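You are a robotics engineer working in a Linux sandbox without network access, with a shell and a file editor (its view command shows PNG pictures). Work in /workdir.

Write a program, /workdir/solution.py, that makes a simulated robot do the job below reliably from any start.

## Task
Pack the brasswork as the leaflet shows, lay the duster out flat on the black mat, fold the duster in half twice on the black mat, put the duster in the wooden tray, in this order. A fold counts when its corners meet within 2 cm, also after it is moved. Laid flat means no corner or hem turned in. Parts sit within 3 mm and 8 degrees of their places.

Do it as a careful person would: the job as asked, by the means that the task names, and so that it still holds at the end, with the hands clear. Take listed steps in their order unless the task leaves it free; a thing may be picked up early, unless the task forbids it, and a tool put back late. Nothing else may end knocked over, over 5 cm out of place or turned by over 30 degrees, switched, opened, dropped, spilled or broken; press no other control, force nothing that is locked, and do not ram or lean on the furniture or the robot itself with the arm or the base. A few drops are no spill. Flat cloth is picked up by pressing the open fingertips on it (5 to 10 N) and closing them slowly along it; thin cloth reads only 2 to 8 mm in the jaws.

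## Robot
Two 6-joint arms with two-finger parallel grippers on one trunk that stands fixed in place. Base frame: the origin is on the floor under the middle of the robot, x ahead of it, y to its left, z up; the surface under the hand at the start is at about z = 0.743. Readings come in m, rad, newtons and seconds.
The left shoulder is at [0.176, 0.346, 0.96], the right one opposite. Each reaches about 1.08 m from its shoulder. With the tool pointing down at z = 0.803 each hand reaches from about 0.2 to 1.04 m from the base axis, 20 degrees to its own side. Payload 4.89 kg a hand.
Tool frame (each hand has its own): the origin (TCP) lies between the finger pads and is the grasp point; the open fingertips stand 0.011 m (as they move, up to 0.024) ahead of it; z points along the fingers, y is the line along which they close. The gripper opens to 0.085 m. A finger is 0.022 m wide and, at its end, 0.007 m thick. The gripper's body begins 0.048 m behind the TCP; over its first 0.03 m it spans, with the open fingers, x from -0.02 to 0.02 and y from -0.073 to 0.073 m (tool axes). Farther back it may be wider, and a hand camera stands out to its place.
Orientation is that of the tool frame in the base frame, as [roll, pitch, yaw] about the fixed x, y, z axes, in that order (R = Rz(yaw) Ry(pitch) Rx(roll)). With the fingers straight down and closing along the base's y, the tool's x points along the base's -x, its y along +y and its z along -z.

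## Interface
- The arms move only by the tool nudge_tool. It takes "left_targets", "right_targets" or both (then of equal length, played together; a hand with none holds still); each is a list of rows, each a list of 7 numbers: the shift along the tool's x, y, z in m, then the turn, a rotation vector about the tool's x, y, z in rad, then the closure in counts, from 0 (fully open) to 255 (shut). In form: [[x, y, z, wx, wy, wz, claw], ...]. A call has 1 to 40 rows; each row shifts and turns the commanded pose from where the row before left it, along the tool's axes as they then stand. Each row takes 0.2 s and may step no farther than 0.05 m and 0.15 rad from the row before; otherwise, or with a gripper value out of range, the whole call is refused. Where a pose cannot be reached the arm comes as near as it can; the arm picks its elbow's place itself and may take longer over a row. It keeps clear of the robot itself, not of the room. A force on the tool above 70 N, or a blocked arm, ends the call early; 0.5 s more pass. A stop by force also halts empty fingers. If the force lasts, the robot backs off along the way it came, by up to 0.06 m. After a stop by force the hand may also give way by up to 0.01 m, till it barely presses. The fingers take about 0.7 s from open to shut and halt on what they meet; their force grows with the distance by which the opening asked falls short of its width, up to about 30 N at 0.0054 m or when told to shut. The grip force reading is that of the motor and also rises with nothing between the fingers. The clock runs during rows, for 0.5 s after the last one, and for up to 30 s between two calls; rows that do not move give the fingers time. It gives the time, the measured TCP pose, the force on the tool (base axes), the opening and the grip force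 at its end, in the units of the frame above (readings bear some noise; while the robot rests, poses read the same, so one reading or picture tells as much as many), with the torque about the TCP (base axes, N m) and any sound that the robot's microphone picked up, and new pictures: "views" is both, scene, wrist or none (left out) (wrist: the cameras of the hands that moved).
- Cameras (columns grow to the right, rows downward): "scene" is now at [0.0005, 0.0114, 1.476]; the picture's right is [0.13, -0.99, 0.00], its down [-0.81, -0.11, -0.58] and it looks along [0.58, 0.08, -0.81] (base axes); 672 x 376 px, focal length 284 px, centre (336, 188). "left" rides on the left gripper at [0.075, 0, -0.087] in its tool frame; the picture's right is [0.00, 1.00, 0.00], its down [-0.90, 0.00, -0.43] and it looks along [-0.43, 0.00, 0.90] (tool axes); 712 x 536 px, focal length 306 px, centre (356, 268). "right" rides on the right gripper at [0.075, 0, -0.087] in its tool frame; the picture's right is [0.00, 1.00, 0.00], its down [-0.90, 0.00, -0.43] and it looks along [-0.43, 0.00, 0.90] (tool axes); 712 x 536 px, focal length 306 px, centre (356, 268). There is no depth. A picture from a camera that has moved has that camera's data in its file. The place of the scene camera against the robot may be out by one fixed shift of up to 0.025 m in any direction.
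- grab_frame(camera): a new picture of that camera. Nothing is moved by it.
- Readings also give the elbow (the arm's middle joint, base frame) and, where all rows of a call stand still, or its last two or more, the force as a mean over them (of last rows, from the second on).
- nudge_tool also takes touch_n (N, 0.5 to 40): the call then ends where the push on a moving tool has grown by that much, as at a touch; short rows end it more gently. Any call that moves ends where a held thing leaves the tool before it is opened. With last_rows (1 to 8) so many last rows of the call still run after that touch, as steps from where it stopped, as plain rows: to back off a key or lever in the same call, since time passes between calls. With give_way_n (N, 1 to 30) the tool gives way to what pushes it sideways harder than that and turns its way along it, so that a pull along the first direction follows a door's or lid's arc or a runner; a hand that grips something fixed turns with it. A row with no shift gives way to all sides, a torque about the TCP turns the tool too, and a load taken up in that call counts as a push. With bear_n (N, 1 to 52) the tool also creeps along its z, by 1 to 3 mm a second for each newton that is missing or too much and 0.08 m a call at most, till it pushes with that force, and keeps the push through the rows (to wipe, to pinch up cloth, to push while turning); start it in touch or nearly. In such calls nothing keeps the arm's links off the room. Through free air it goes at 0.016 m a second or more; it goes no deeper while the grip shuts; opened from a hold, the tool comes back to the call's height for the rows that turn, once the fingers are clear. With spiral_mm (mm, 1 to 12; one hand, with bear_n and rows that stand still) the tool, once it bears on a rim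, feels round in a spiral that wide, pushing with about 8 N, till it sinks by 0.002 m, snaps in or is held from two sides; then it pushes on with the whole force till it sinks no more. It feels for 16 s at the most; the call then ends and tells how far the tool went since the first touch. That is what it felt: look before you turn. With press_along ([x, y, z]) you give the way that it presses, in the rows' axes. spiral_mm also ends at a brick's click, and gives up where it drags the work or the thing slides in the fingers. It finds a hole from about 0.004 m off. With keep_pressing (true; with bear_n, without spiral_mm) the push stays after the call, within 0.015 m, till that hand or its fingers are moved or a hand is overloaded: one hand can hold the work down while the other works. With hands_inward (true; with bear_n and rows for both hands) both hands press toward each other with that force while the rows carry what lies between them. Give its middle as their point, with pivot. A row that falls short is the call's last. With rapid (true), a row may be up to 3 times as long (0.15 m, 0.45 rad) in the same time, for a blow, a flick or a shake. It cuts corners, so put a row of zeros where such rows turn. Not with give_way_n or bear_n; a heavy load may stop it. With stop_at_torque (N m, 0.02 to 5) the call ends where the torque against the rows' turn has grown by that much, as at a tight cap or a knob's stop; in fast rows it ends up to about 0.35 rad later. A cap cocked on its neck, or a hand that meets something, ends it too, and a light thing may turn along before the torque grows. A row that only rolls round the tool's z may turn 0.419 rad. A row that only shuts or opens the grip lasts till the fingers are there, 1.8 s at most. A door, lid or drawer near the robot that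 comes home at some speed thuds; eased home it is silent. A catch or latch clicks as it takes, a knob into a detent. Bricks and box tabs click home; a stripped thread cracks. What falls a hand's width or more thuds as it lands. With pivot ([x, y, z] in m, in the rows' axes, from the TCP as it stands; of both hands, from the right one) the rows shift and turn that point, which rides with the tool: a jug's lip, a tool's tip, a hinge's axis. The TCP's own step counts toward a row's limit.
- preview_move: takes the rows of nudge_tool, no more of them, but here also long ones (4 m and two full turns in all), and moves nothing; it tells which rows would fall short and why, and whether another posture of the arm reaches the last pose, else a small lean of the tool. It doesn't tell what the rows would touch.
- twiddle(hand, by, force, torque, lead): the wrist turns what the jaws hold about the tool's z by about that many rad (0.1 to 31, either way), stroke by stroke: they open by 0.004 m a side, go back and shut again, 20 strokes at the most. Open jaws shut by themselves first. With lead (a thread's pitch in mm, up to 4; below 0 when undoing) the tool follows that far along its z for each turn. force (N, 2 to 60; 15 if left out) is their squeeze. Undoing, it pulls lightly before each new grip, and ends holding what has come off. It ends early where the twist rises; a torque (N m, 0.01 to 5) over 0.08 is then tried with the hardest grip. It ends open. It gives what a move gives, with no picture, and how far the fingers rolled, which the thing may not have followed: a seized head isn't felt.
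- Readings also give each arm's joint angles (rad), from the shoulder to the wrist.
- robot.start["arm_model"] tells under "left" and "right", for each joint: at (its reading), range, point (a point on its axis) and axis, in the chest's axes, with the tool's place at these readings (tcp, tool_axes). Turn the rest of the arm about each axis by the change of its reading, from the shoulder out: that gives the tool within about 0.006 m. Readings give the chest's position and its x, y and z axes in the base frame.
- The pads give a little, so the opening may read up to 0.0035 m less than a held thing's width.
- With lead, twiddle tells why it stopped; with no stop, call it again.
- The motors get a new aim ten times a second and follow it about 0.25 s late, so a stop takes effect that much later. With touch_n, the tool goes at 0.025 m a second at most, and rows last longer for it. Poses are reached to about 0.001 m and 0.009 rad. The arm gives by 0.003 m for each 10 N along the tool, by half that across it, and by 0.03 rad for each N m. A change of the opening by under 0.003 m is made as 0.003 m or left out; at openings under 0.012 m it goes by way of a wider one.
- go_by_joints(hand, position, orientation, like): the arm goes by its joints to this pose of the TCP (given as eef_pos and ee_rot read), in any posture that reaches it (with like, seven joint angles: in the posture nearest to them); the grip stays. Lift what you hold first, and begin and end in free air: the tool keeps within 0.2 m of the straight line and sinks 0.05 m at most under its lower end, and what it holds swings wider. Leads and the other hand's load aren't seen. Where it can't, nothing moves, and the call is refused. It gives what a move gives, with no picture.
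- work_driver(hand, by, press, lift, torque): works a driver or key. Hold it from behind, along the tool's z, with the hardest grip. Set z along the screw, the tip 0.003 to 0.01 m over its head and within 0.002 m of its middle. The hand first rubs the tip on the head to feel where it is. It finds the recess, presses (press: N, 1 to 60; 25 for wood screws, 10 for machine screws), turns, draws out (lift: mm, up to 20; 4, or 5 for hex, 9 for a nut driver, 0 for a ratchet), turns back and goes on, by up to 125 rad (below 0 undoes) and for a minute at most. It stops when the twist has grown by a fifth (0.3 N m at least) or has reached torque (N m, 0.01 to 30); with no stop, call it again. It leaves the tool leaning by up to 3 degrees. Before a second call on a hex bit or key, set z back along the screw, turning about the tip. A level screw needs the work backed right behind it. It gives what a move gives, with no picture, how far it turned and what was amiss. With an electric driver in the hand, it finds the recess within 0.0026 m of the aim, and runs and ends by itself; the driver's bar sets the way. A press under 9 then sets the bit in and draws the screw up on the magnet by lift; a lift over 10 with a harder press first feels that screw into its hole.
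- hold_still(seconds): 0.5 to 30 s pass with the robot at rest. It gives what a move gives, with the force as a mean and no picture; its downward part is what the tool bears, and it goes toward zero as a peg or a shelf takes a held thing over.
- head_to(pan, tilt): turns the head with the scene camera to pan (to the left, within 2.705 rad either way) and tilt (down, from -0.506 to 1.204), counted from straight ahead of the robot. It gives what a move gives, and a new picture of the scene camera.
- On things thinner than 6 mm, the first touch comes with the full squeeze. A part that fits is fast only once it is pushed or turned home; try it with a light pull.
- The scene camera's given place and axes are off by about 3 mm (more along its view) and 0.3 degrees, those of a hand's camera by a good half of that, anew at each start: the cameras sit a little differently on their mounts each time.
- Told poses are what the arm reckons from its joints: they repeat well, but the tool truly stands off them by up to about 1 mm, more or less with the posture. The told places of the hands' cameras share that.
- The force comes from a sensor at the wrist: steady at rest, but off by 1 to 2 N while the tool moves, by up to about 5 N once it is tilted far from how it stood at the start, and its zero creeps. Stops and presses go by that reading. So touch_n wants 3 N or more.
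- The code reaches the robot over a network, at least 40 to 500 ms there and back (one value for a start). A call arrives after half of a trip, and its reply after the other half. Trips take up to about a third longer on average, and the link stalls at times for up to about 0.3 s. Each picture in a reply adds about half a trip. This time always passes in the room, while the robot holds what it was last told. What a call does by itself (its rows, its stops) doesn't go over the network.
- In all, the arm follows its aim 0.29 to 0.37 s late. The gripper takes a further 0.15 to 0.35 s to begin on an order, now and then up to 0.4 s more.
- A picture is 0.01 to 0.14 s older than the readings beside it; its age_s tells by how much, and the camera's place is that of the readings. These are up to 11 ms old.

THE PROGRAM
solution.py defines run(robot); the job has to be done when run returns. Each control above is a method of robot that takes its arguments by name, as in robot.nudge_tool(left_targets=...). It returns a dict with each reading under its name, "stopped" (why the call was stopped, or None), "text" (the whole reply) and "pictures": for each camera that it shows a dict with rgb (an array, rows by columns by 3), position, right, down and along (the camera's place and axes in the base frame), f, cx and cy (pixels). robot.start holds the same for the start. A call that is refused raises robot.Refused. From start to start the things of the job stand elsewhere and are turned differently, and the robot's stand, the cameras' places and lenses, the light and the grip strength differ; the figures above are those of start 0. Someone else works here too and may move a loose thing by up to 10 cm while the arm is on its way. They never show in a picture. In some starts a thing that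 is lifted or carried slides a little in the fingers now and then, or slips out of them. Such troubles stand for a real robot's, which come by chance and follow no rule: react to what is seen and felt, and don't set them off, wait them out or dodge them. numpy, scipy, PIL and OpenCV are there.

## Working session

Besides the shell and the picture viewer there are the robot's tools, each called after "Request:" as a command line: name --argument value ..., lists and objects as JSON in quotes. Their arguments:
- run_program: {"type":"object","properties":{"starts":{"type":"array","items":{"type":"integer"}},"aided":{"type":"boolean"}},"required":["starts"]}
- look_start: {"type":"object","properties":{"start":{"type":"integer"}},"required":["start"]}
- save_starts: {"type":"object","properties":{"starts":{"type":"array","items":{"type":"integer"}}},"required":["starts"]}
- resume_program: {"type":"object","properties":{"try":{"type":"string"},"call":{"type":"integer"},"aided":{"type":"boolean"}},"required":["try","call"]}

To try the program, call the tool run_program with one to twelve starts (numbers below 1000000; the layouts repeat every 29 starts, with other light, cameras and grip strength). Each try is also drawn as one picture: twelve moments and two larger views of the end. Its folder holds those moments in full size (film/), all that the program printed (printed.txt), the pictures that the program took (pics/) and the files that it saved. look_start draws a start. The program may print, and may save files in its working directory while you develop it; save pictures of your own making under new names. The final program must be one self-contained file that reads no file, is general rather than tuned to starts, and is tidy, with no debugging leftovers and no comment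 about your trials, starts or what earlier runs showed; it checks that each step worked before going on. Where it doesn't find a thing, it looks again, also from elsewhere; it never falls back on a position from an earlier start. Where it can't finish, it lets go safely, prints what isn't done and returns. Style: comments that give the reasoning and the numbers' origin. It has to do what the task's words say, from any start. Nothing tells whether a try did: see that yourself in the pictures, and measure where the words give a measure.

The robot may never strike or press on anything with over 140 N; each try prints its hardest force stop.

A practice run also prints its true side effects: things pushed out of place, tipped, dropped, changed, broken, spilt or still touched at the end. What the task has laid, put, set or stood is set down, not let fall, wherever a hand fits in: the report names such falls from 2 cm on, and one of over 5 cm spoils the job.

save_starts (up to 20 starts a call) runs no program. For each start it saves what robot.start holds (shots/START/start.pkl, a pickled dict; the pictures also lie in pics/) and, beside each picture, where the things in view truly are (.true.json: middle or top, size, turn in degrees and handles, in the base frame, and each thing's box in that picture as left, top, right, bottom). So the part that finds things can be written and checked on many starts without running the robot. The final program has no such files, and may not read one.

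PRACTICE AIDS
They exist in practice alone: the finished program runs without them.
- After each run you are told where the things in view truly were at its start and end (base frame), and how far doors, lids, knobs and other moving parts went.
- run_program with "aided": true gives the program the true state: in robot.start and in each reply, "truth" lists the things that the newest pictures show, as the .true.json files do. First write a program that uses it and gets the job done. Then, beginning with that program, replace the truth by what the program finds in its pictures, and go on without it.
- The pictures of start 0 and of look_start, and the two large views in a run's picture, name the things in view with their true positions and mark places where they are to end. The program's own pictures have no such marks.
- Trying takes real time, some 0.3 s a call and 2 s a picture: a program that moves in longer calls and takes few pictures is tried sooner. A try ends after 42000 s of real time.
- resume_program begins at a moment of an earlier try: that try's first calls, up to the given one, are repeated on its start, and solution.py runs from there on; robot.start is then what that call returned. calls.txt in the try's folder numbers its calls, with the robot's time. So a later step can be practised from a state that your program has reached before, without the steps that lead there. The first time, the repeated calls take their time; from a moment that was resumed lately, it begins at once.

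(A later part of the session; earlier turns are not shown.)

Request:
run_program --starts '[232,233,234,235,236,237,238,239,240,241,242,243]'

```text
start 232: the program ran to its end; ended at 558 s after 321 calls; force stops 0; side effects: none; picture: runs/031_start232/film.png
truly, at the start (base frame, m): engine lamp middle [0.451, 0.706, 0.773], turned -23.0 degrees; safety valve middle [0.416, 0.572, 0.769], turned -5.0 degrees; engine lamp middle [0.548, 0.661, 0.773], turned 61.0 degrees; grease cup middle [0.426, 0.429, 0.758], turned -166.0 degrees; whistle middle [0.419, 0.487, 0.777], turned -14.0 degrees; grease cup middle [0.464, 0.628, 0.758], turned 4.0 degrees; duster middle [0.765, -0.352, 0.742], its own corners [[0.629, -0.112, 0.744], [0.537, -0.466, 0.755], [0.891, -0.583, 0.737], [0.992, -0.216, 0.741]], 100% lying open; black mat top [0.535, 0.1, 0.743], turned 90.0 degrees; brass tray top [0.456, -0.332, 0.745], turned -86.0 degrees; carrying block middle [0.57, 0.495, 0.752], turned -90.0 degrees; wooden tray middle [0.456, -0.332, 0.754], turned -86.0 degrees; leaflet middle [0.862, 0.519, 0.873], turned -81.0 degrees
truly, at the end (base frame, m): engine lamp middle [0.595, 0.553, 0.781], turned -91.0 degrees; safety valve middle [0.596, 0.493, 0.777], turned -10.0 degrees; engine lamp middle [0.594, 0.434, 0.781], turned -91.0 degrees; grease cup middle [0.537, 0.434, 0.766], turned -123.0 degrees; whistle middle [0.538, 0.495, 0.785], turned -15.0 degrees; grease cup middle [0.539, 0.554, 0.766], turned 3.0 degrees; duster middle [0.456, -0.338, 0.75], its own corners [[0.356, -0.249, 0.746], [0.369, -0.261, 0.755], [0.366, -0.248, 0.75], [0.366, -0.245, 0.748]], 26% lying open; black mat top [0.535, 0.1, 0.743], turned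 90.0 degrees; brass tray top [0.456, -0.332, 0.745], turned -86.0 degrees; carrying block middle [0.569, 0.494, 0.752], turned -91.0 degrees; wooden tray middle [0.456, -0.332, 0.754], turned -86.0 degrees; leaflet middle [0.862, 0.519, 0.873], turned -81.0 degrees
in the tray the duster's corners are 2.2 cm apart

start 233: the program ran to its end; ended at 494 s after 297 calls; force stops 0; side effects: none; picture: runs/031_start233/film.png
truly, at the start (base frame, m): engine lamp middle [0.48, 0.574, 0.773], turned -112.0 degrees; safety valve middle [0.472, 0.479, 0.769], turned -158.0 degrees; engine lamp middle [0.632, 0.635, 0.773], turned 27.0 degrees; grease cup middle [0.566, 0.459, 0.758], turned 110.0 degrees; whistle middle [0.549, 0.4, 0.777], turned 80.0 degrees; grease cup middle [0.529, 0.702, 0.758], turned -57.0 degrees; duster middle [0.857, -0.337, 0.744], its own corners [[0.682, -0.125, 0.745], [0.653, -0.486, 0.746], [1.02, -0.545, 0.741], [1.059, -0.165, 0.741]], 100% lying open; black mat top [0.635, 0.1, 0.743], turned 90.0 degrees; brass tray top [0.57, -0.339, 0.745], turned -90.0 degrees; wooden tray middle [0.57, -0.339, 0.754], turned -90.0 degrees; carrying block middle [0.67, 0.495, 0.752], turned -90.0 degrees
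truly, at the end (base frame, m): engine lamp middle [0.696, 0.555, 0.781], turned -90.0 degrees; safety valve middle [0.698, 0.495, 0.777], turned -157.0 degrees; engine lamp middle [0.696, 0.435, 0.781], turned -90.0 degrees; grease cup middle [0.639, 0.436, 0.766], turned 80.0 degrees; whistle middle [0.64, 0.495, 0.785], turned 80.0 degrees; grease cup middle [0.639, 0.555, 0.766], turned -57.0 degrees; duster middle [0.565, -0.346, 0.751], its own corners [[0.477, -0.25, 0.746], [0.479, -0.26, 0.756], [0.475, -0.248, 0.751], [0.482, -0.256, 0.748]], 26% lying open; black mat top [0.635, 0.1, 0.743], turned 90.0 degrees; brass tray top [0.57, -0.339, 0.745], turned -90.0 degrees; carrying block middle [0.67, 0.495, 0.752], turned -90.0 degrees; wooden tray middle [0.57, -0.339, 0.754], turned -90.0 degrees; leaflet middle [0.989, 0.446, 0.873], turned -93.0 degrees
All is done.

start 234: the program ran to its end; ended at 509 s after 295 calls; force stops 0; side effects: none; picture: runs/031_start234/film.png
truly, at the start (base frame, m): engine lamp middle [0.463, 0.374, 0.773], turned 7.0 degrees; safety valve middle [0.609, 0.578, 0.769], turned 143.0 degrees; engine lamp middle [0.435, 0.439, 0.773], turned 40.0 degrees; grease cup middle [0.364, 0.313, 0.758], turned -40.0 degrees; whistle middle [0.529, 0.459, 0.777], turned -87.0 degrees; grease cup middle [0.396, 0.367, 0.758], turned 4.0 degrees; duster middle [0.822, -0.454, 0.742], its own corners [[0.67, -0.223, 0.744], [0.603, -0.587, 0.762], [0.964, -0.677, 0.74], [1.04, -0.303, 0.741]], 100% lying open; black mat top [0.585, 0.0, 0.743], turned 90.0 degrees; brass tray top [0.518, -0.453, 0.745], turned -87.0 degrees; carrying block middle [0.62, 0.395, 0.752], turned -90.0 degrees; leaflet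 middle [0.933, 0.425, 0.873], turned -88.0 degrees; wooden tray middle [0.518, -0.453, 0.754], turned -87.0 degrees
truly, at the end (base frame, m): engine lamp middle [0.646, 0.456, 0.781], turned -90.0 degrees; safety valve middle [0.648, 0.396, 0.777], turned 143.0 degrees; engine lamp middle [0.647, 0.335, 0.781], turned -90.0 degrees; grease cup middle [0.591, 0.335, 0.766], turned -39.0 degrees; whistle middle [0.59, 0.395, 0.785], turned -87.0 degrees; grease cup middle [0.589, 0.455, 0.766], turned 4.0 degrees; duster middle [0.514, -0.458, 0.751], its own corners [[0.418, -0.371, 0.746], [0.419, -0.382, 0.756], [0.418, -0.369, 0.751], [0.423, -0.373, 0.748]], 25% lying open; black mat top [0.585, 0.0, 0.743], turned 90.0 degrees; brass tray top [0.518, -0.453, 0.745], turned -87.0 degrees; carrying block middle [0.62, 0.395, 0.752], turned -90.0 degrees; wooden tray middle [0.518, -0.453, 0.754], turned -87.0 degrees; leaflet middle [0.933, 0.425, 0.873], turned -88.0 degrees
All is done.

start 235: the program ran to its end; ended at 517 s after 294 calls; force stops 0; side effects: none; picture: runs/031_start235/film.png
truly, at the start (base frame, m): engine lamp middle [0.457, 0.478, 0.773], turned 55.0 degrees; safety valve middle [0.526, 0.327, 0.769], turned -65.0 degrees; engine lamp middle [0.563, 0.391, 0.773], turned -72.0 degrees; grease cup middle [0.466, 0.363, 0.758], turned 162.0 degrees; whistle middle [0.647, 0.521, 0.777], turned 7.0 degrees; grease cup middle [0.553, 0.446, 0.758], turned 82.0 degrees; duster middle [0.901, -0.423, 0.741], its own corners [[0.705, -0.227, 0.744], [0.709, -0.61, 0.741], [1.088, -0.612, 0.741], [1.084, -0.23, 0.741]], 100% lying open; black mat top [0.635, 0.0, 0.743], turned 90.0 degrees; brass tray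 top [0.559, -0.461, 0.745], turned -85.0 degrees; carrying block middle [0.67, 0.395, 0.752], turned -90.0 degrees; wooden tray middle [0.559, -0.461, 0.754], turned -85.0 degrees
truly, at the end (base frame, m): engine lamp middle [0.697, 0.456, 0.781], turned -90.0 degrees; safety valve middle [0.698, 0.395, 0.777], turned -65.0 degrees; engine lamp middle [0.696, 0.335, 0.781], turned -90.0 degrees; grease cup middle [0.64, 0.456, 0.766], turned 162.0 degrees; whistle middle [0.64, 0.396, 0.785], turned 7.0 degrees; grease cup middle [0.641, 0.335, 0.766], turned 81.0 degrees; duster middle [0.558, -0.463, 0.752], its own corners [[0.466, -0.369, 0.746], [0.473, -0.388, 0.762], [0.47, -0.366, 0.753], [0.466, -0.385, 0.748]], 25% lying open; black mat top [0.635, 0.0, 0.743], turned 90.0 degrees; brass tray top [0.559, -0.461, 0.745], turned -85.0 degrees; carrying block middle [0.67, 0.395, 0.752], turned -90.0 degrees; wooden tray middle [0.559, -0.461, 0.754], turned -85.0 degrees; leaflet middle [0.975, 0.382, 0.873], turned -90.0 degrees
after the second fold the duster's corners are 2.9 cm apart
in the tray the duster's corners are 3.2 cm apart

start 236: the program ran to its end; ended at 512 s after 291 calls; force stops 0; side effects: none; picture: runs/031_start236/film.png
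truly, at the start (base frame, m): engine lamp middle [0.419, 0.571, 0.773], turned 125.0 degrees; safety valve middle [0.44, 0.414, 0.769], turned 178.0 degrees; engine lamp middle [0.485, 0.655, 0.773], turned -94.0 degrees; grease cup middle [0.354, 0.447, 0.758], turned -2.0 degrees; whistle middle [0.37, 0.663, 0.777], turned 171.0 degrees; grease cup middle [0.46, 0.498, 0.758], turned 38.0 degrees; duster middle [0.732, -0.321, 0.745], its own corners [[0.533, -0.141, 0.744], [0.544, -0.498, 0.741], [0.921, -0.507, 0.741], [0.911, -0.125, 0.741]], 100% lying open; black mat top [0.535, 0.1, 0.743], turned 90.0 degrees; brass tray top [0.47, -0.32, 0.745], turned -90.0 degrees; wooden tray middle [0.47, -0.32, 0.754], turned -90.0 degrees
truly, at the end (base frame, m): engine lamp middle [0.596, 0.433, 0.781], turned -90.0 degrees; safety valve middle [0.597, 0.494, 0.777], turned 177.0 degrees; engine lamp middle [0.596, 0.554, 0.781], turned -90.0 degrees; grease cup middle [0.539, 0.554, 0.766], turned -2.0 degrees; whistle middle [0.538, 0.494, 0.785], turned 171.0 degrees; grease cup middle [0.538, 0.435, 0.766], turned 38.0 degrees; duster middle [0.466, -0.322, 0.75], its own corners [[0.38, -0.222, 0.746], [0.386, -0.237, 0.755], [0.384, -0.222, 0.751], [0.384, -0.22, 0.748]], 25% lying open; black mat top [0.535, 0.1, 0.743], turned 90.0 degrees; brass tray top [0.47, -0.32, 0.745], turned -90.0 degrees; carrying block middle [0.569, 0.494, 0.752], turned -90.0 degrees; wooden tray middle [0.47, -0.32, 0.754], turned -90.0 degrees; leaflet middle [0.889, 0.449, 0.873], turned -87.0 degrees
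in the tray the duster's corners are 2.1 cm apart

start 237: the program ran to its end; ended at 544 s after 316 calls; force stops 0; side effects: none; picture: runs/031_start237/film.png
truly, at the start (base frame, m): engine lamp middle [0.476, 0.605, 0.773], turned 166.0 degrees; safety valve middle [0.485, 0.67, 0.769], turned 98.0 degrees; engine lamp middle [0.546, 0.454, 0.773], turned -94.0 degrees; grease cup middle [0.519, 0.519, 0.758], turned 114.0 degrees; whistle middle [0.541, 0.563, 0.777], turned 88.0 degrees; grease cup middle [0.465, 0.459, 0.758], turned 141.0 degrees; duster middle [0.833, -0.337, 0.745], its own corners [[0.63, -0.171, 0.744], [0.649, -0.521, 0.741], [1.027, -0.516, 0.741], [1.006, -0.137, 0.741]], 100% lying open; black mat top [0.635, 0.1, 0.743], turned 90.0 degrees; brass tray top [0.57, -0.32, 0.745], turned -90.0 degrees; carrying block middle [0.67, 0.495, 0.752], turned -90.0 degrees; wooden tray middle [0.57, -0.32, 0.754], turned -90.0 degrees; leaflet middle [0.95, 0.435, 0.873], turned -77.0 degrees
truly, at the end (base frame, m): engine lamp middle [0.696, 0.435, 0.781], turned -90.0 degrees; safety valve middle [0.697, 0.495, 0.777], turned 98.0 degrees; engine lamp middle [0.695, 0.556, 0.781], turned -90.0 degrees; grease cup middle [0.639, 0.435, 0.766], turned 70.0 degrees; whistle middle [0.64, 0.496, 0.785], turned 89.0 degrees; grease cup middle [0.639, 0.556, 0.766], turned 142.0 degrees; duster middle [0.57, -0.328, 0.752], its own corners [[0.493, -0.225, 0.746], [0.498, -0.235, 0.757], [0.492, -0.224, 0.751], [0.495, -0.23, 0.748]], 25% lying open; black mat top [0.635, 0.1, 0.743], turned 90.0 degrees; brass tray top [0.57, -0.32, 0.745], turned -90.0 degrees; carrying block middle [0.67, 0.495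, 0.752], turned -90.0 degrees; wooden tray middle [0.57, -0.32, 0.754], turned -90.0 degrees; leaflet middle [0.95, 0.435, 0.873], turned -77.0 degrees
after the second fold the duster's corners are 2.1 cm apart

start 238: the program ran to its end; ended at 489 s after 295 calls; force stops 0; side effects: none; picture: runs/031_start238/film.png
truly, at the start (base frame, m): engine lamp middle [0.362, 0.587, 0.773], turned -53.0 degrees; safety valve middle [0.429, 0.679, 0.769], turned 62.0 degrees; engine lamp middle [0.459, 0.452, 0.773], turned -114.0 degrees; grease cup middle [0.396, 0.433, 0.758], turned -38.0 degrees; whistle middle [0.612, 0.66, 0.777], turned -85.0 degrees; grease cup middle [0.362, 0.488, 0.758], turned -110.0 degrees; duster middle [0.749, -0.333, 0.744], its own corners [[0.542, -0.159, 0.744], [0.572, -0.518, 0.751], [0.946, -0.509, 0.741], [0.915, -0.128, 0.741]], 99% lying open; black mat top [0.535, 0.1, 0.743], turned 90.0 degrees; brass tray top [0.473, -0.367, 0.745], turned -91.0 degrees; carrying block middle [0.57, 0.495, 0.752], turned -90.0 degrees; wooden tray middle [0.473, -0.367, 0.754], turned -91.0 degrees
truly, at the end (base frame, m): engine lamp middle [0.59, 0.437, 0.781], turned -90.0 degrees; safety valve middle [0.593, 0.497, 0.777], turned 60.0 degrees; engine lamp middle [0.594, 0.555, 0.781], turned -91.0 degrees; grease cup middle [0.534, 0.437, 0.766], turned -9.0 degrees; whistle middle [0.535, 0.496, 0.785], turned -86.0 degrees; grease cup middle [0.536, 0.556, 0.766], turned -111.0 degrees; duster middle [0.47, -0.367, 0.751], its own corners [[0.388, -0.261, 0.746], [0.38, -0.283, 0.756], [0.385, -0.268, 0.75], [0.386, -0.277, 0.748]], 26% lying open; black mat top [0.535, 0.1, 0.743], turned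 90.0 degrees; brass tray top [0.473, -0.367, 0.745], turned -91.0 degrees; carrying block middle [0.565, 0.496, 0.752], turned -91.0 degrees; wooden tray middle [0.473, -0.367, 0.754], turned -91.0 degrees; leaflet middle [0.885, 0.465, 0.873], turned -92.0 degrees
in the tray the duster's corners are 2.7 cm apart

start 239: the program ran to its end; ended at 773 s after 365 calls; force stops 0; side effects: none; picture: runs/031_start239/film.png
truly, at the start (base frame, m): engine lamp middle [0.529, 0.445, 0.773], turned 14.0 degrees; safety valve middle [0.569, 0.644, 0.769], turned 71.0 degrees; engine lamp middle [0.723, 0.606, 0.773], turned -178.0 degrees; grease cup middle [0.514, 0.52, 0.758], turned 92.0 degrees; whistle middle [0.475, 0.617, 0.777], turned 109.0 degrees; grease cup middle [0.443, 0.457, 0.758], turned -164.0 degrees; duster middle [0.853, -0.369, 0.744], its own corners [[0.678, -0.157, 0.744], [0.649, -0.531, 0.769], [1.016, -0.578, 0.741], [1.055, -0.198, 0.741]], 100% lying open; black mat top [0.635, 0.05, 0.743], turned 90.0 degrees; brass tray top [0.562, -0.402, 0.745], turned -94.0 degrees; wooden tray middle [0.562, -0.402, 0.754], turned -94.0 degrees; carrying block middle [0.67, 0.445, 0.752], turned -90.0 degrees
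truly, at the end (base frame, m): engine lamp middle [0.696, 0.385, 0.781], turned -90.0 degrees; safety valve middle [0.698, 0.446, 0.777], turned 153.0 degrees; engine lamp middle [0.696, 0.505, 0.781], turned -90.0 degrees; grease cup middle [0.639, 0.385, 0.766], turned 93.0 degrees; whistle middle [0.639, 0.445, 0.785], turned 107.0 degrees; grease cup middle [0.639, 0.506, 0.766], turned -164.0 degrees; duster middle [0.561, -0.411, 0.751], its own corners [[0.473, -0.321, 0.746], [0.477, -0.319, 0.758], [0.476, -0.31, 0.749], [0.482, -0.318, 0.748]], 26% lying open; black mat top [0.635, 0.05, 0.743], turned 90.0 degrees; brass tray top [0.562, -0.402, 0.745], turned -94.0 degrees; carrying block middle [0.67, 0.445, 0.752], turned -90.0 degrees; wooden tray middle [0.562, -0.402, 0.754], turned -94.0 degrees; leaflet middle [0.967, 0.444, 0.873], turned -92.0 degrees
All is done.

start 240: the program ran to its end; ended at 582 s after 296 calls; force stops 0; side effects: none; picture: runs/031_start240/film.png
truly, at the start (base frame, m): engine lamp middle [0.455, 0.423, 0.773], turned -64.0 degrees; safety valve middle [0.499, 0.328, 0.769], turned -82.0 degrees; engine lamp middle [0.405, 0.34, 0.773], turned -138.0 degrees; grease cup middle [0.519, 0.42, 0.758], turned 128.0 degrees; whistle middle [0.528, 0.519, 0.777], turned -14.0 degrees; grease cup middle [0.466, 0.493, 0.758], turned 47.0 degrees; duster middle [0.831, -0.41, 0.742], its own corners [[0.607, -0.258, 0.752], [0.673, -0.625, 0.741], [1.045, -0.565, 0.741], [0.978, -0.189, 0.741]], 100% lying open; black mat top [0.585, 0.0, 0.743], turned 90.0 degrees; brass tray top [0.507, -0.431, 0.745], turned -92.0 degrees; carrying block middle [0.62, 0.395, 0.752], turned -90.0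 degrees; leaflet middle [0.923, 0.334, 0.873], turned -91.0 degrees; wooden tray middle [0.507, -0.431, 0.754], turned -92.0 degrees
truly, at the end (base frame, m): engine lamp middle [0.646, 0.455, 0.781], turned -90.0 degrees; safety valve middle [0.648, 0.395, 0.777], turned -82.0 degrees; engine lamp middle [0.646, 0.334, 0.781], turned -90.0 degrees; grease cup middle [0.589, 0.335, 0.766], turned 125.0 degrees; whistle middle [0.59, 0.394, 0.785], turned -13.0 degrees; grease cup middle [0.59, 0.455, 0.766], turned 47.0 degrees; duster middle [0.506, -0.439, 0.751], its own corners [[0.424, -0.337, 0.746], [0.427, -0.35, 0.756], [0.424, -0.336, 0.75], [0.427, -0.344, 0.748]], 25% lying open; black mat top [0.585, 0.0, 0.743], turned 90.0 degrees; brass tray top [0.507, -0.431, 0.745], turned -92.0 degrees; carrying block middle [0.62, 0.395, 0.752], turned -90.0 degrees; wooden tray middle [0.507, -0.431, 0.754], turned -92.0 degrees; leaflet middle [0.923, 0.334, 0.873], turned -91.0 degrees
All is done.

start 241: the program ran to its end; ended at 539 s after 312 calls; force stops 0; side effects: none; picture: runs/031_start241/film.png
truly, at the start (base frame, m): engine lamp middle [0.421, 0.66, 0.773], turned 98.0 degrees; safety valve middle [0.392, 0.568, 0.769], turned 82.0 degrees; engine lamp middle [0.418, 0.438, 0.773], turned 93.0 degrees; grease cup middle [0.426, 0.496, 0.758], turned 85.0 degrees; whistle middle [0.33, 0.421, 0.777], turned 167.0 degrees; grease cup middle [0.318, 0.478, 0.758], turned -70.0 degrees; duster middle [0.695, -0.319, 0.745], its own corners [[0.501, -0.133, 0.744], [0.502, -0.489, 0.741], [0.878, -0.511, 0.741], [0.879, -0.128, 0.741]], 100% lying open; black mat top [0.485, 0.1, 0.743], turned 90.0 degrees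; brass tray top [0.42, -0.32, 0.745], turned -90.0 degrees; carrying block middle [0.52, 0.495, 0.752], turned -90.0 degrees; leaflet middle [0.801, 0.444, 0.873], turned -83.0 degrees; wooden tray middle [0.42, -0.32, 0.754], turned -90.0 degrees
truly, at the end (base frame, m): engine lamp middle [0.545, 0.555, 0.781], turned -90.0 degrees; safety valve middle [0.547, 0.494, 0.777], turned 82.0 degrees; engine lamp middle [0.546, 0.436, 0.781], turned -90.0 degrees; grease cup middle [0.489, 0.555, 0.766], turned 84.0 degrees; whistle middle [0.49, 0.495, 0.785], turned 168.0 degrees; grease cup middle [0.489, 0.435, 0.766], turned -128.0 degrees; duster middle [0.415, -0.328, 0.751], its own corners [[0.32, -0.243, 0.746], [0.315, -0.254, 0.758], [0.309, -0.243, 0.747], [0.328, -0.25, 0.748]], 27% lying open; black mat top [0.485, 0.1, 0.743], turned 90.0 degrees; brass tray top [0.42, -0.32, 0.745], turned -90.0 degrees; carrying block middle [0.52, 0.495, 0.752], turned -90.0 degrees; wooden tray middle [0.42, -0.32, 0.754], turned -90.0 degrees; leaflet middle [0.801, 0.444, 0.873], turned -83.0 degrees
All is done.

start 242: the program ran to its end; ended at 538 s after 321 calls; force stops 0; side effects: none; picture: runs/031_start242/film.png
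truly, at the start (base frame, m): engine lamp middle [0.419, 0.443, 0.773], turned 170.0 degrees; safety valve middle [0.498, 0.36, 0.769], turned 169.0 degrees; engine lamp middle [0.424, 0.545, 0.773], turned -157.0 degrees; grease cup middle [0.389, 0.334, 0.758], turned -97.0 degrees; whistle middle [0.621, 0.533, 0.777], turned 23.0 degrees; grease cup middle [0.525, 0.533, 0.758], turned -178.0 degrees; duster middle [0.843, -0.4, 0.741], its own corners [[0.63, -0.224, 0.744], [0.67, -0.604, 0.741], [1.047, -0.571, 0.741], [1.007, -0.191, 0.741]], 100% lying open; black mat top [0.585, 0.0, 0.743], turned 90.0 degrees; brass tray top [0.51, -0.448, 0.745], turned -84.0 degrees; carrying block middle [0.62, 0.395, 0.752], turned -90.0 degrees; leaflet middle [0.916, 0.353, 0.873], turned -90.0 degrees; wooden tray middle [0.51, -0.448, 0.754], turned -84.0 degrees
truly, at the end (base frame, m): engine lamp middle [0.647, 0.335, 0.781], turned -90.0 degrees; safety valve middle [0.648, 0.395, 0.777], turned 169.0 degrees; engine lamp middle [0.646, 0.455, 0.781], turned -91.0 degrees; grease cup middle [0.59, 0.455, 0.766], turned -97.0 degrees; whistle middle [0.591, 0.395, 0.785], turned 22.0 degrees; grease cup middle [0.589, 0.335, 0.766], turned -179.0 degrees; duster middle [0.512, -0.455, 0.751], its own corners [[0.417, -0.363, 0.746], [0.433, -0.37, 0.756], [0.422, -0.362, 0.752], [0.426, -0.36, 0.748]], 25% lying open; black mat top [0.585, 0.0, 0.743], turned 90.0 degrees; brass tray top [0.51, -0.448, 0.745], turned -84.0 degrees; carrying block middle [0.62, 0.395, 0.752], turned -90.0 degrees; wooden tray middle [0.51, -0.448, 0.754], turned -84.0 degrees; leaflet middle [0.916, 0.353, 0.873], turned -90.0 degrees
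in the tray the duster's corners are 2.2 cm apart

start 243: the program ran to its end; ended at 490 s after 298 calls; force stops 0; side effects: none; picture: runs/031_start243/film.png
truly, at the start (base frame, m): engine lamp middle [0.53, 0.639, 0.773], turned 37.0 degrees; safety valve middle [0.438, 0.368, 0.769], turned 167.0 degrees; engine lamp middle [0.613, 0.576, 0.773], turned 6.0 degrees; grease cup middle [0.551, 0.468, 0.758], turned 115.0 degrees; whistle middle [0.535, 0.359, 0.777], turned -116.0 degrees; grease cup middle [0.447, 0.5, 0.758], turned -77.0 degrees; duster middle [0.864, -0.415, 0.742], its own corners [[0.739, -0.169, 0.744], [0.632, -0.525, 0.767], [0.979, -0.643, 0.716], [1.097, -0.29, 0.741]], 100% lying open; black mat top [0.635, 0.05, 0.743], turned 90.0 degrees; brass tray top [0.56, -0.388, 0.745], turned -91.0 degrees; wooden tray middle [0.56, -0.388, 0.754], turned -91.0 degrees; carrying block middle [0.67, 0.445, 0.752], turned -90.0 degrees; leaflet middle [0.958, 0.415, 0.873], turned -90.0 degrees
truly, at the end (base frame, m): engine lamp middle [0.696, 0.505, 0.781], turned -90.0 degrees; safety valve middle [0.698, 0.445, 0.777], turned 168.0 degrees; engine lamp middle [0.696, 0.385, 0.781], turned -90.0 degrees; grease cup middle [0.639, 0.385, 0.766], turned 115.0 degrees; whistle middle [0.64, 0.445, 0.785], turned -116.0 degrees; grease cup middle [0.639, 0.505, 0.766], turned -78.0 degrees; duster middle [0.554, -0.385, 0.752], its own corners [[0.464, -0.299, 0.746], [0.467, -0.301, 0.757], [0.462, -0.29, 0.749], [0.466, -0.298, 0.747]], 26% lying open; black mat top [0.635, 0.05, 0.743], turned 90.0 degrees; brass tray top [0.56, -0.388, 0.745], turned -91.0 degrees; carrying block middle [0.67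, 0.445, 0.752], turned -90.0 degrees; wooden tray middle [0.56, -0.388, 0.754], turned -91.0 degrees; leaflet middle [0.958, 0.415, 0.873], turned -90.0 degrees
All is done.
```

```bash
cd /workdir; cp solution.py /tmp/solution_031.py; ls runs/031_start232; cat > dev/endc.py <<'EOF'
import numpy as np,sys
D={232:[[0.356,-0.249,0.746],[0.369,-0.261,0.755],[0.366,-0.248,0.75],[0.366,-0.245,0.748]],
233:[[0.477,-0.25,0.746],[0.479,-0.26,0.756],[0.475,-0.248,0.751],[0.482,-0.256,0.748]],
234:[[0.418,-0.371,0.746],[0.419,-0.382,0.756],[0.418,-0.369,0.751],[0.423,-0.373,0.748]],
235:[[0.466,-0.369,0.746],[0.473,-0.388,0.762],[0.47,-0.366,0.753],[0.466,-0.385,0.748]],
236:[[0.38,-0.222,0.746],[0.386,-0.237,0.755],[0.384,-0.222,0.751],[0.384,-0.22,0.748]],
237:[[0.493,-0.225,0.746],[0.498,-0.235,0.757],[0.492,-0.224,0.751],[0.495,-0.23,0.748]],
238:[[0.388,-0.261,0.746],[0.38,-0.283,0.756],[0.385,-0.268,0.75],[0.386,-0.277,0.748]],
239:[[0.473,-0.321,0.746],[0.477,-0.319,0.758],[0.476,-0.31,0.749],[0.482,-0.318,0.748]],
240:[[0.424,-0.337,0.746],[0.427,-0.35,0.756],[0.424,-0.336,0.75],[0.427,-0.344,0.748]],
241:[[0.32,-0.243,0.746],[0.315,-0.254,0.758],[0.309,-0.243,0.747],[0.328,-0.25,0.748]],
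242:[[0.417,-0.363,0.746],[0.433,-0.37,0.756],[0.422,-0.362,0.752],[0.426,-0.36,0.748]],
243:[[0.464,-0.299,0.746],[0.467,-0.301,0.757],[0.462,-0.29,0.749],[0.466,-0.298,0.747]]}
for k,C in D.items():
    C=np.array(C)*1000; d=np.linalg.norm(C[:,None]-C[None],axis=2); d2=np.linalg.norm((C[:,None]-C[None])[...,:2],axis=2)
    print(k,(C[1:]-C[0]).round().astype(int).tolist(),'3D max %.1f'%d.max(),'2D max %.1f'%d2.max(),' pairs3D 03 %.0f 12 %.0f 01 %.0f 23 %.0f'%(d[0,3],d[1,2],d[0,1],d[2,3]))
EOF
python dev/endc.py
```

```text
calls.txt
film
film.png
pics
printed.txt
solution.py
232 [[13, -12, 9], [10, 1, 4], [10, 4, 2]] 3D max 19.8 2D max 17.7  pairs3D 03 11 12 14 01 20 23 4
233 [[2, -10, 10], [-2, 2, 5], [5, -6, 2]] 3D max 14.3 2D max 12.6  pairs3D 03 8 12 14 01 14 23 11
234 [[1, -11, 10], [0, 2, 5], [5, -2, 2]] 3D max 14.9 2D max 13.0  pairs3D 03 6 12 14 01 15 23 7
235 [[7, -19, 16], [4, 3, 7], [0, -16, 2]] 3D max 25.8 2D max 22.2  pairs3D 03 16 12 24 01 26 23 20
236 [[6, -15, 9], [4, 0, 5], [4, 2, 2]] 3D max 18.5 2D max 17.1  pairs3D 03 5 12 16 01 18 23 4
237 [[5, -10, 11], [-1, 1, 5], [2, -5, 2]] 3D max 15.7 2D max 12.5  pairs3D 03 6 12 14 01 16 23 7
238 [[-8, -22, 10], [-3, -7, 4], [-2, -16, 2]] 3D max 25.5 2D max 23.4  pairs3D 03 16 12 17 01 25 23 9
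239 [[4, 2, 12], [3, 11, 3], [9, 3, 2]] 3D max 12.8 2D max 11.4  pairs3D 03 10 12 13 01 13 23 10
240 [[3, -13, 10], [0, 1, 4], [3, -7, 2]] 3D max 16.7 2D max 14.3  pairs3D 03 8 12 16 01 17 23 9
241 [[-5, -11, 12], [-11, 0, 1], [8, -7, 2]] 3D max 20.3 2D max 20.2  pairs3D 03 11 12 17 01 17 23 20
242 [[16, -7, 10], [5, 1, 6], [9, 3, 2]] 3D max 20.1 2D max 17.5  pairs3D 03 10 12 14 01 20 23 6
243 [[3, -2, 11], [-2, 9, 3], [2, 1, 1]] 3D max 14.5 2D max 12.1  pairs3D 03 2 12 14 01 12 23 9
```

```bash
cd /workdir; ls runs/031_start235/pics | grep png | tr '\n' ' '; echo; ls runs/031_start238/pics | grep png | tr '\n' ' '; tail -130 runs/031_start235/calls.txt | cut -c1-150; cat dev/mont.py; cat runs/031_start235/pics/$(ls runs/031_start235/pics | grep json | tail -1)
```

```text
000_left.png 000_right.png 000_scene.png 003_left.png 006_left.png 008_left.png 011_left.png 013_left.png 017_left.png 020_left.png 025_left.png 045_left.png 049_left.png 073_left.png 077_left.png 098_left.png 101_left.png 118_left.png 121_left.png 141_left.png 144_left.png 160_left.png 163_right.png 167_right.png 170_right.png 181_left.png 191_left.png 201_left.png 228_left.png 239_left.png 243_left.png 246_left.png 274_right.png 282_left.png 293_left.png 296_left.png 299_right.png 303_right.png 324_right.png 327_right.png 332_left.png 
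000_left.png 000_right.png 000_scene.png 003_left.png 006_left.png 008_left.png 011_left.png 013_left.png 017_left.png 019_left.png 023_left.png 043_left.png 047_left.png 067_left.png 071_left.png 074_left.png 078_left.png 094_left.png 098_left.png 118_left.png 121_left.png 123_left.png 127_left.png 146_left.png 150_left.png 169_left.png 172_right.png 175_right.png 185_left.png 195_left.png 205_left.png 232_left.png 244_left.png 247_left.png 250_left.png 275_right.png 283_left.png 295_left.png 298_left.png 301_right.png 322_right.png 325_right.png 330_left.png 165 287.1 s preview_move
166 292.4 s nudge_tool
167 292.6 s grab_frame
168 296.6 s nudge_tool
169 298.9 s nudge_tool
170 300.6 s nudge_tool
171 302.1 s nudge_tool
172 303.1 s nudge_tool
173 307.5 s nudge_tool
174 308.7 s nudge_tool
175 312.8 s nudge_tool
176 315.1 s nudge_tool
177 316.7 s nudge_tool
178 318.2 s nudge_tool
179 319.3 s nudge_tool
180 320.9 s nudge_tool
181 327.1 s nudge_tool
182 329.2 s nudge_tool
183 331.9 s nudge_tool
184 334.6 s nudge_tool
185 336.4 s nudge_tool
186 338.5 s nudge_tool
187 340.8 s nudge_tool
188 342.2 s nudge_tool
189 342.4 s preview_move
190 347.1 s nudge_tool
191 347.2 s grab_frame
192 347.6 s preview_move
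193 349.4 s nudge_tool
194 349.6 s preview_move
195 352.1 s nudge_tool
196 353.9 s nudge_tool
197 355.4 s nudge_tool
198 357.1 s nudge_tool
199 358.5 s nudge_tool
200 358.8 s preview_move
201 362.6 s nudge_tool
202 362.8 s grab_frame
203 363.2 s preview_move
204 367.5 s nudge_tool
205 367.6 s grab_frame
206 368.0 s preview_move
207 371.2 s nudge_tool
208 371.4 s grab_frame
209 371.8 s preview_move
210 375.7 s nudge_tool
211 378.6 s nudge_tool
212 380.9 s nudge_tool
213 382.3 s nudge_tool
214 383.8 s nudge_tool
215 385.3 s nudge_tool
216 386.7 s nudge_tool
217 389.1 s nudge_tool
218 390.6 s nudge_tool
219 391.6 s nudge_tool
220 394.1 s nudge_tool
221 395.4 s nudge_tool
222 399.9 s nudge_tool
223 402.1 s nudge_tool
224 403.6 s nudge_tool
225 405.1 s nudge_tool
226 406.5 s nudge_tool
227 408.0 s nudge_tool
228 409.7 s nudge_tool
229 411.2 s nudge_tool
230 412.2 s nudge_tool
231 414.7 s nudge_tool
232 416.2 s nudge_tool
233 418.5 s nudge_tool
234 418.7 s grab_frame
235 421.6 s nudge_tool
236 424.4 s nudge_tool
237 426.5 s nudge_tool
238 427.8 s nudge_tool
239 428.0 s preview_move
240 433.1 s nudge_tool
241 433.3 s grab_frame
242 433.7 s preview_move
243 435.6 s nudge_tool
244 435.8 s preview_move
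245 437.6 s nudge_tool
246 439.6 s nudge_tool
247 441.1 s nudge_tool
248 442.8 s nudge_tool
249 444.2 s nudge_tool
250 444.4 s preview_move
251 447.4 s nudge_tool
252 447.6 s grab_frame
253 448.0 s preview_move
254 451.3 s nudge_tool
255 451.5 s grab_frame
256 452.0 s preview_move
257 455.8 s nudge_tool
258 456.0 s grab_frame
259 456.6 s preview_move
260 458.6 s nudge_tool
261 458.8 s grab_frame
262 459.4 s preview_move
263 461.2 s nudge_tool
264 464.9 s nudge_tool
265 467.1 s nudge_tool
266 468.6 s nudge_tool
267 470.2 s nudge_tool
268 471.7 s nudge_tool
269 473.2 s nudge_tool
270 476.1 s nudge_tool
271 479.1 s nudge_tool
272 480.3 s nudge_tool
273 482.6 s nudge_tool
274 484.9 s nudge_tool
275 491.3 s nudge_tool
276 493.4 s nudge_tool
277 495.4 s nudge_tool
278 496.8 s nudge_tool
279 496.9 s preview_move
280 499.8 s nudge_tool
281 500.0 s grab_frame
282 500.3 s preview_move
283 503.2 s nudge_tool
284 503.5 s grab_frame
285 503.8 s preview_move
286 507.1 s nudge_tool
287 508.9 s nudge_tool
288 509.1 s grab_frame
289 511.5 s nudge_tool
290 511.7 s preview_move
291 513.8 s nudge_tool
292 515.0 s nudge_tool
293 515.2 s preview_move
294 517.1 s nudge_tool
import sys,numpy as np
from PIL import Image, ImageDraw
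out=sys.argv[1]; cols=int(sys.argv[2]); flags=sys.argv[3]; fs=sys.argv[4:]
ims=[Image.open(f).convert('RGB') for f in fs]
if 'r' in flags: ims=[i.rotate(180) if i.size[0]==712 else i for i in ims]
if 'h' in flags: ims=[i.resize((i.size[0]//2,i.size[1]//2),Image.LANCZOS) for i in ims]
if 't' in flags: ims=[i.resize((i.size[0]*2//3,i.size[1]*2//3),Image.LANCZOS) for i in ims]
w=max(i.size[0] for i in ims); h=max(i.size[1] for i in ims)
M=Image.new('RGB',(w*cols,h*((len(ims)+cols-1)//cols)))
for k,i in enumerate(ims):
    ImageDraw.Draw(i).text((3,3),fs[k].split('/')[-1],fill=(255,0,255))
    M.paste(i,(w*(k%cols),h*(k//cols)))
M.save(out)
{"position": [0.5836, 0.3951, 0.9745], "right": [-0.0047, 1.0, -0.0012], "down": [0.8288, 0.0047, 0.5595], "along": [0.5595, 0.0016, -0.8288], "f": 306.2, "cx": 356.0, "cy": 268.0, "age_s": 0.027}
```

```bash
cd /workdir; a=runs/031_start235/pics; python dev/mont.py dev/m.png 3 rt $a/228_left.png $a/239_left.png $a/243_left.png $a/274_right.png $a/282_left.png $a/293_left.png $a/296_left.png $a/324_right.png $a/327_right.png; a=runs/031_start238/pics; python dev/mont.py dev/m2.png 3 rt $a/232_left.png $a/244_left.png $a/247_left.png $a/275_right.png $a/283_left.png $a/295_left.png $a/298_left.png $a/322_right.png $a/325_right.png
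```

```text
(no output)
```

View /workdir/dev/m.png

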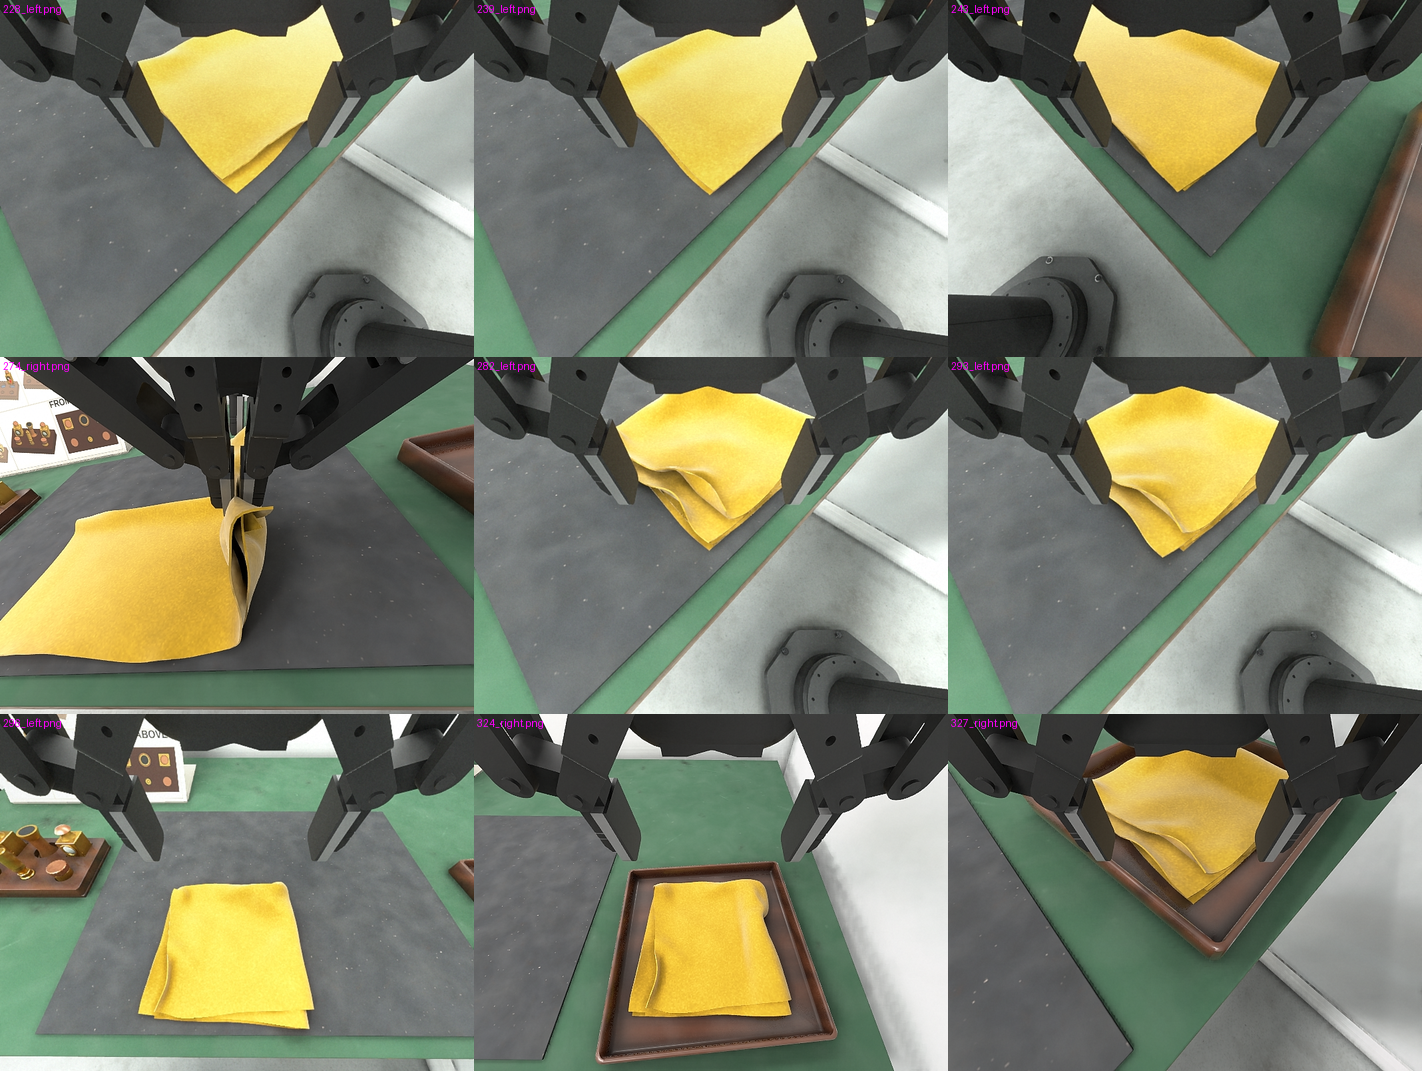

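View /workdir/dev/m2.png

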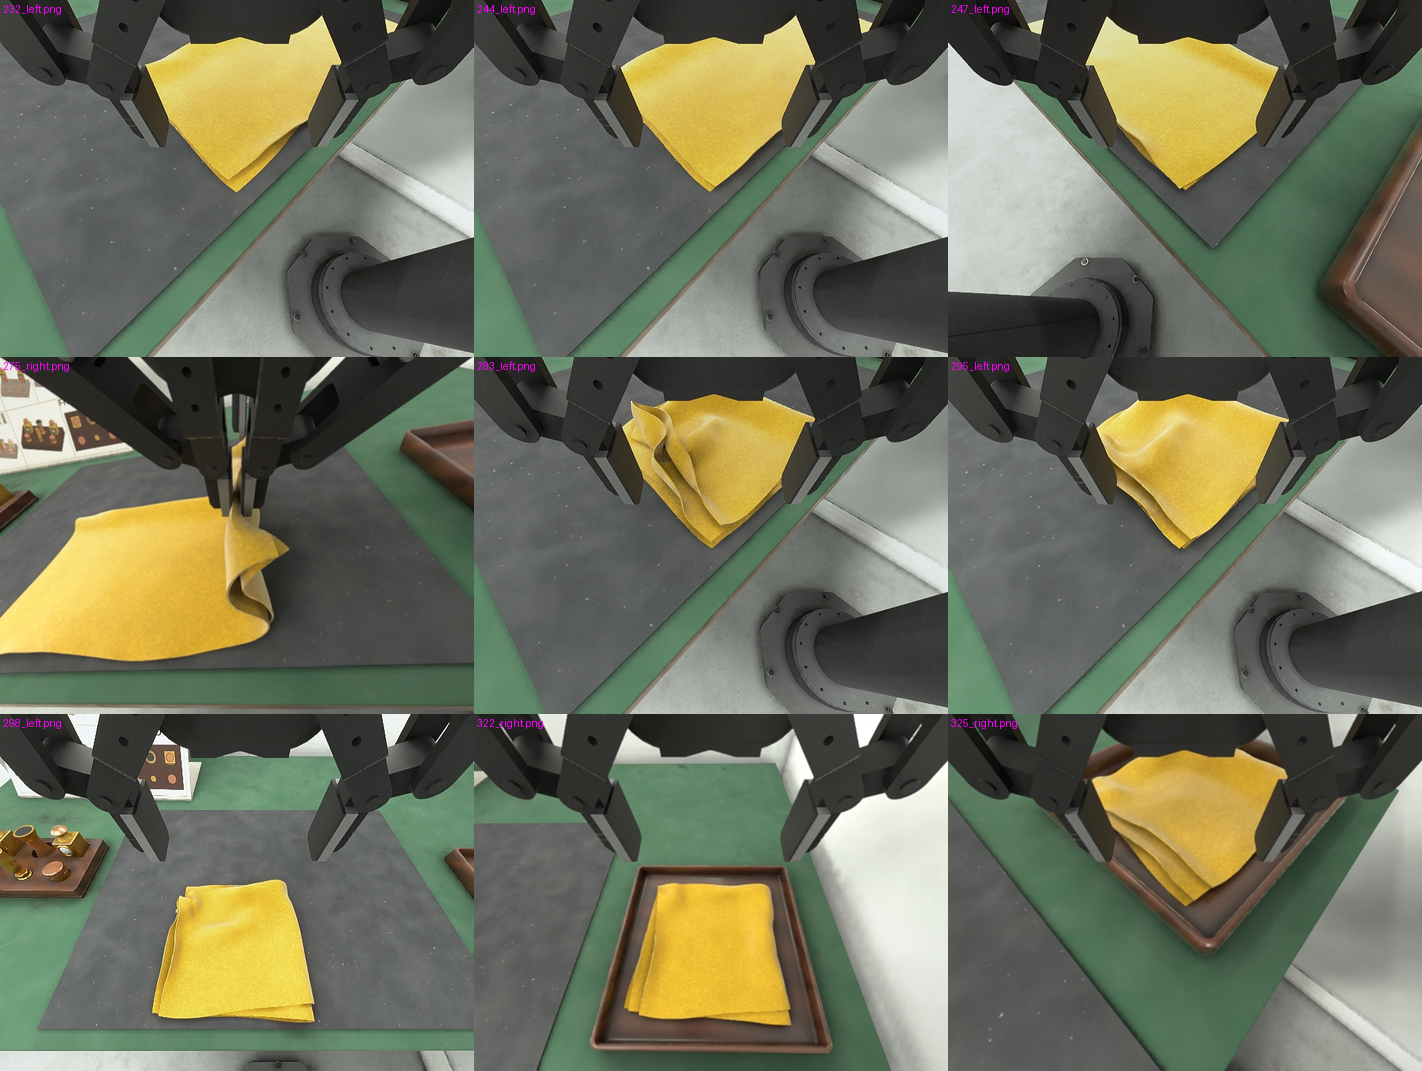

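```bash
cd /workdir; cat dev/f1.py; python dev/f1.py 027 2>&1 | tail -30; cat dev/res.py; python dev/res.py 028 | tail -30
```

```text
import sys,re,numpy as np
g=lambda l:np.array([eval(x) for x in re.findall(r'\[[-\d,]+\]',l)])
f=lambda v:'('+','.join('%d'%x for x in v)+')'
for D in sys.argv[1:]:
    L=open(D+'/log.txt').read().split('\n'); i=L.index('FLAT'); j=L.index('FOLD1')
    flat=g([l for l in L[:i] if l.startswith('DUSTER')][-1])
    out=[]
    for l in L[i:j]:
        if l.startswith('DUSTER close'):
            C=g(l); out.append(l.split()[2]+f(C[2]-C[1])+f(C[3]-C[0]))
        if l.startswith('SLIDE'): out.append('drag')
    print(D[9:],'flat far edge',f((flat[2]-flat[3])[:2]),'near',f((flat[1]-flat[0])[:2]),'|',' '.join(out))
Traceback (most recent call last):
  File "/workdir/dev/f1.py", line 5, in <module>
    L=open(D+'/log.txt').read().split('\n'); i=L.index('FLAT'); j=L.index('FOLD1')
      ~~~~^^^^^^^^^^^^^^
FileNotFoundError: [Errno 2] No such file or directory: '027/log.txt'
import sys,re,numpy as np
g=lambda l:np.array([eval(x) for x in re.findall(r'\[[-\d,]+\]',l)])
f=lambda v:'('+','.join('%d'%x for x in v)+')'
def mx(C,d=3):
    D=np.linalg.norm((C[:,None]-C[None])[...,:d],axis=2); i,j=np.unravel_index(D.argmax(),D.shape); return '%4.1f[%d%d]'%(D.max(),i,j)
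for D in sys.argv[1:]:
    L=open(D+'/log.txt').read().split('\n')
    def last(before):
        i=L.index(before) if before in L else len(L)
        return g([l for l in L[:i] if l.startswith('DUSTER')][-1])
    if 'FOLD2' not in L: print(D,'incomplete'); continue
    h,q,t=last('FOLD1'),last('FOLD2'),last('END')
    print(D[9:],L[0][7:].ljust(12),'F1 %4.1f %4.1f'%(np.linalg.norm(h[0]-h[3]),np.linalg.norm(h[1]-h[2])),'| F2',mx(q),mx(q,2),''.join(f(q[k]-q[0]) for k in (1,2,3)).ljust(34),'| tray',mx(t),mx(t,2),''.join(f(t[k]-t[0]) for k in (1,2,3)).ljust(34),'d',''.join(f((t[k]-t[0]-q[k]+q[0])[:2]) for k in (1,2,3)))Traceback (most recent call last):
  File "/workdir/dev/res.py", line 7, in <module>
    L=open(D+'/log.txt').read().split('\n')
      ~~~~^^^^^^^^^^^^^^
FileNotFoundError: [Errno 2] No such file or directory: '028/log.txt'
```

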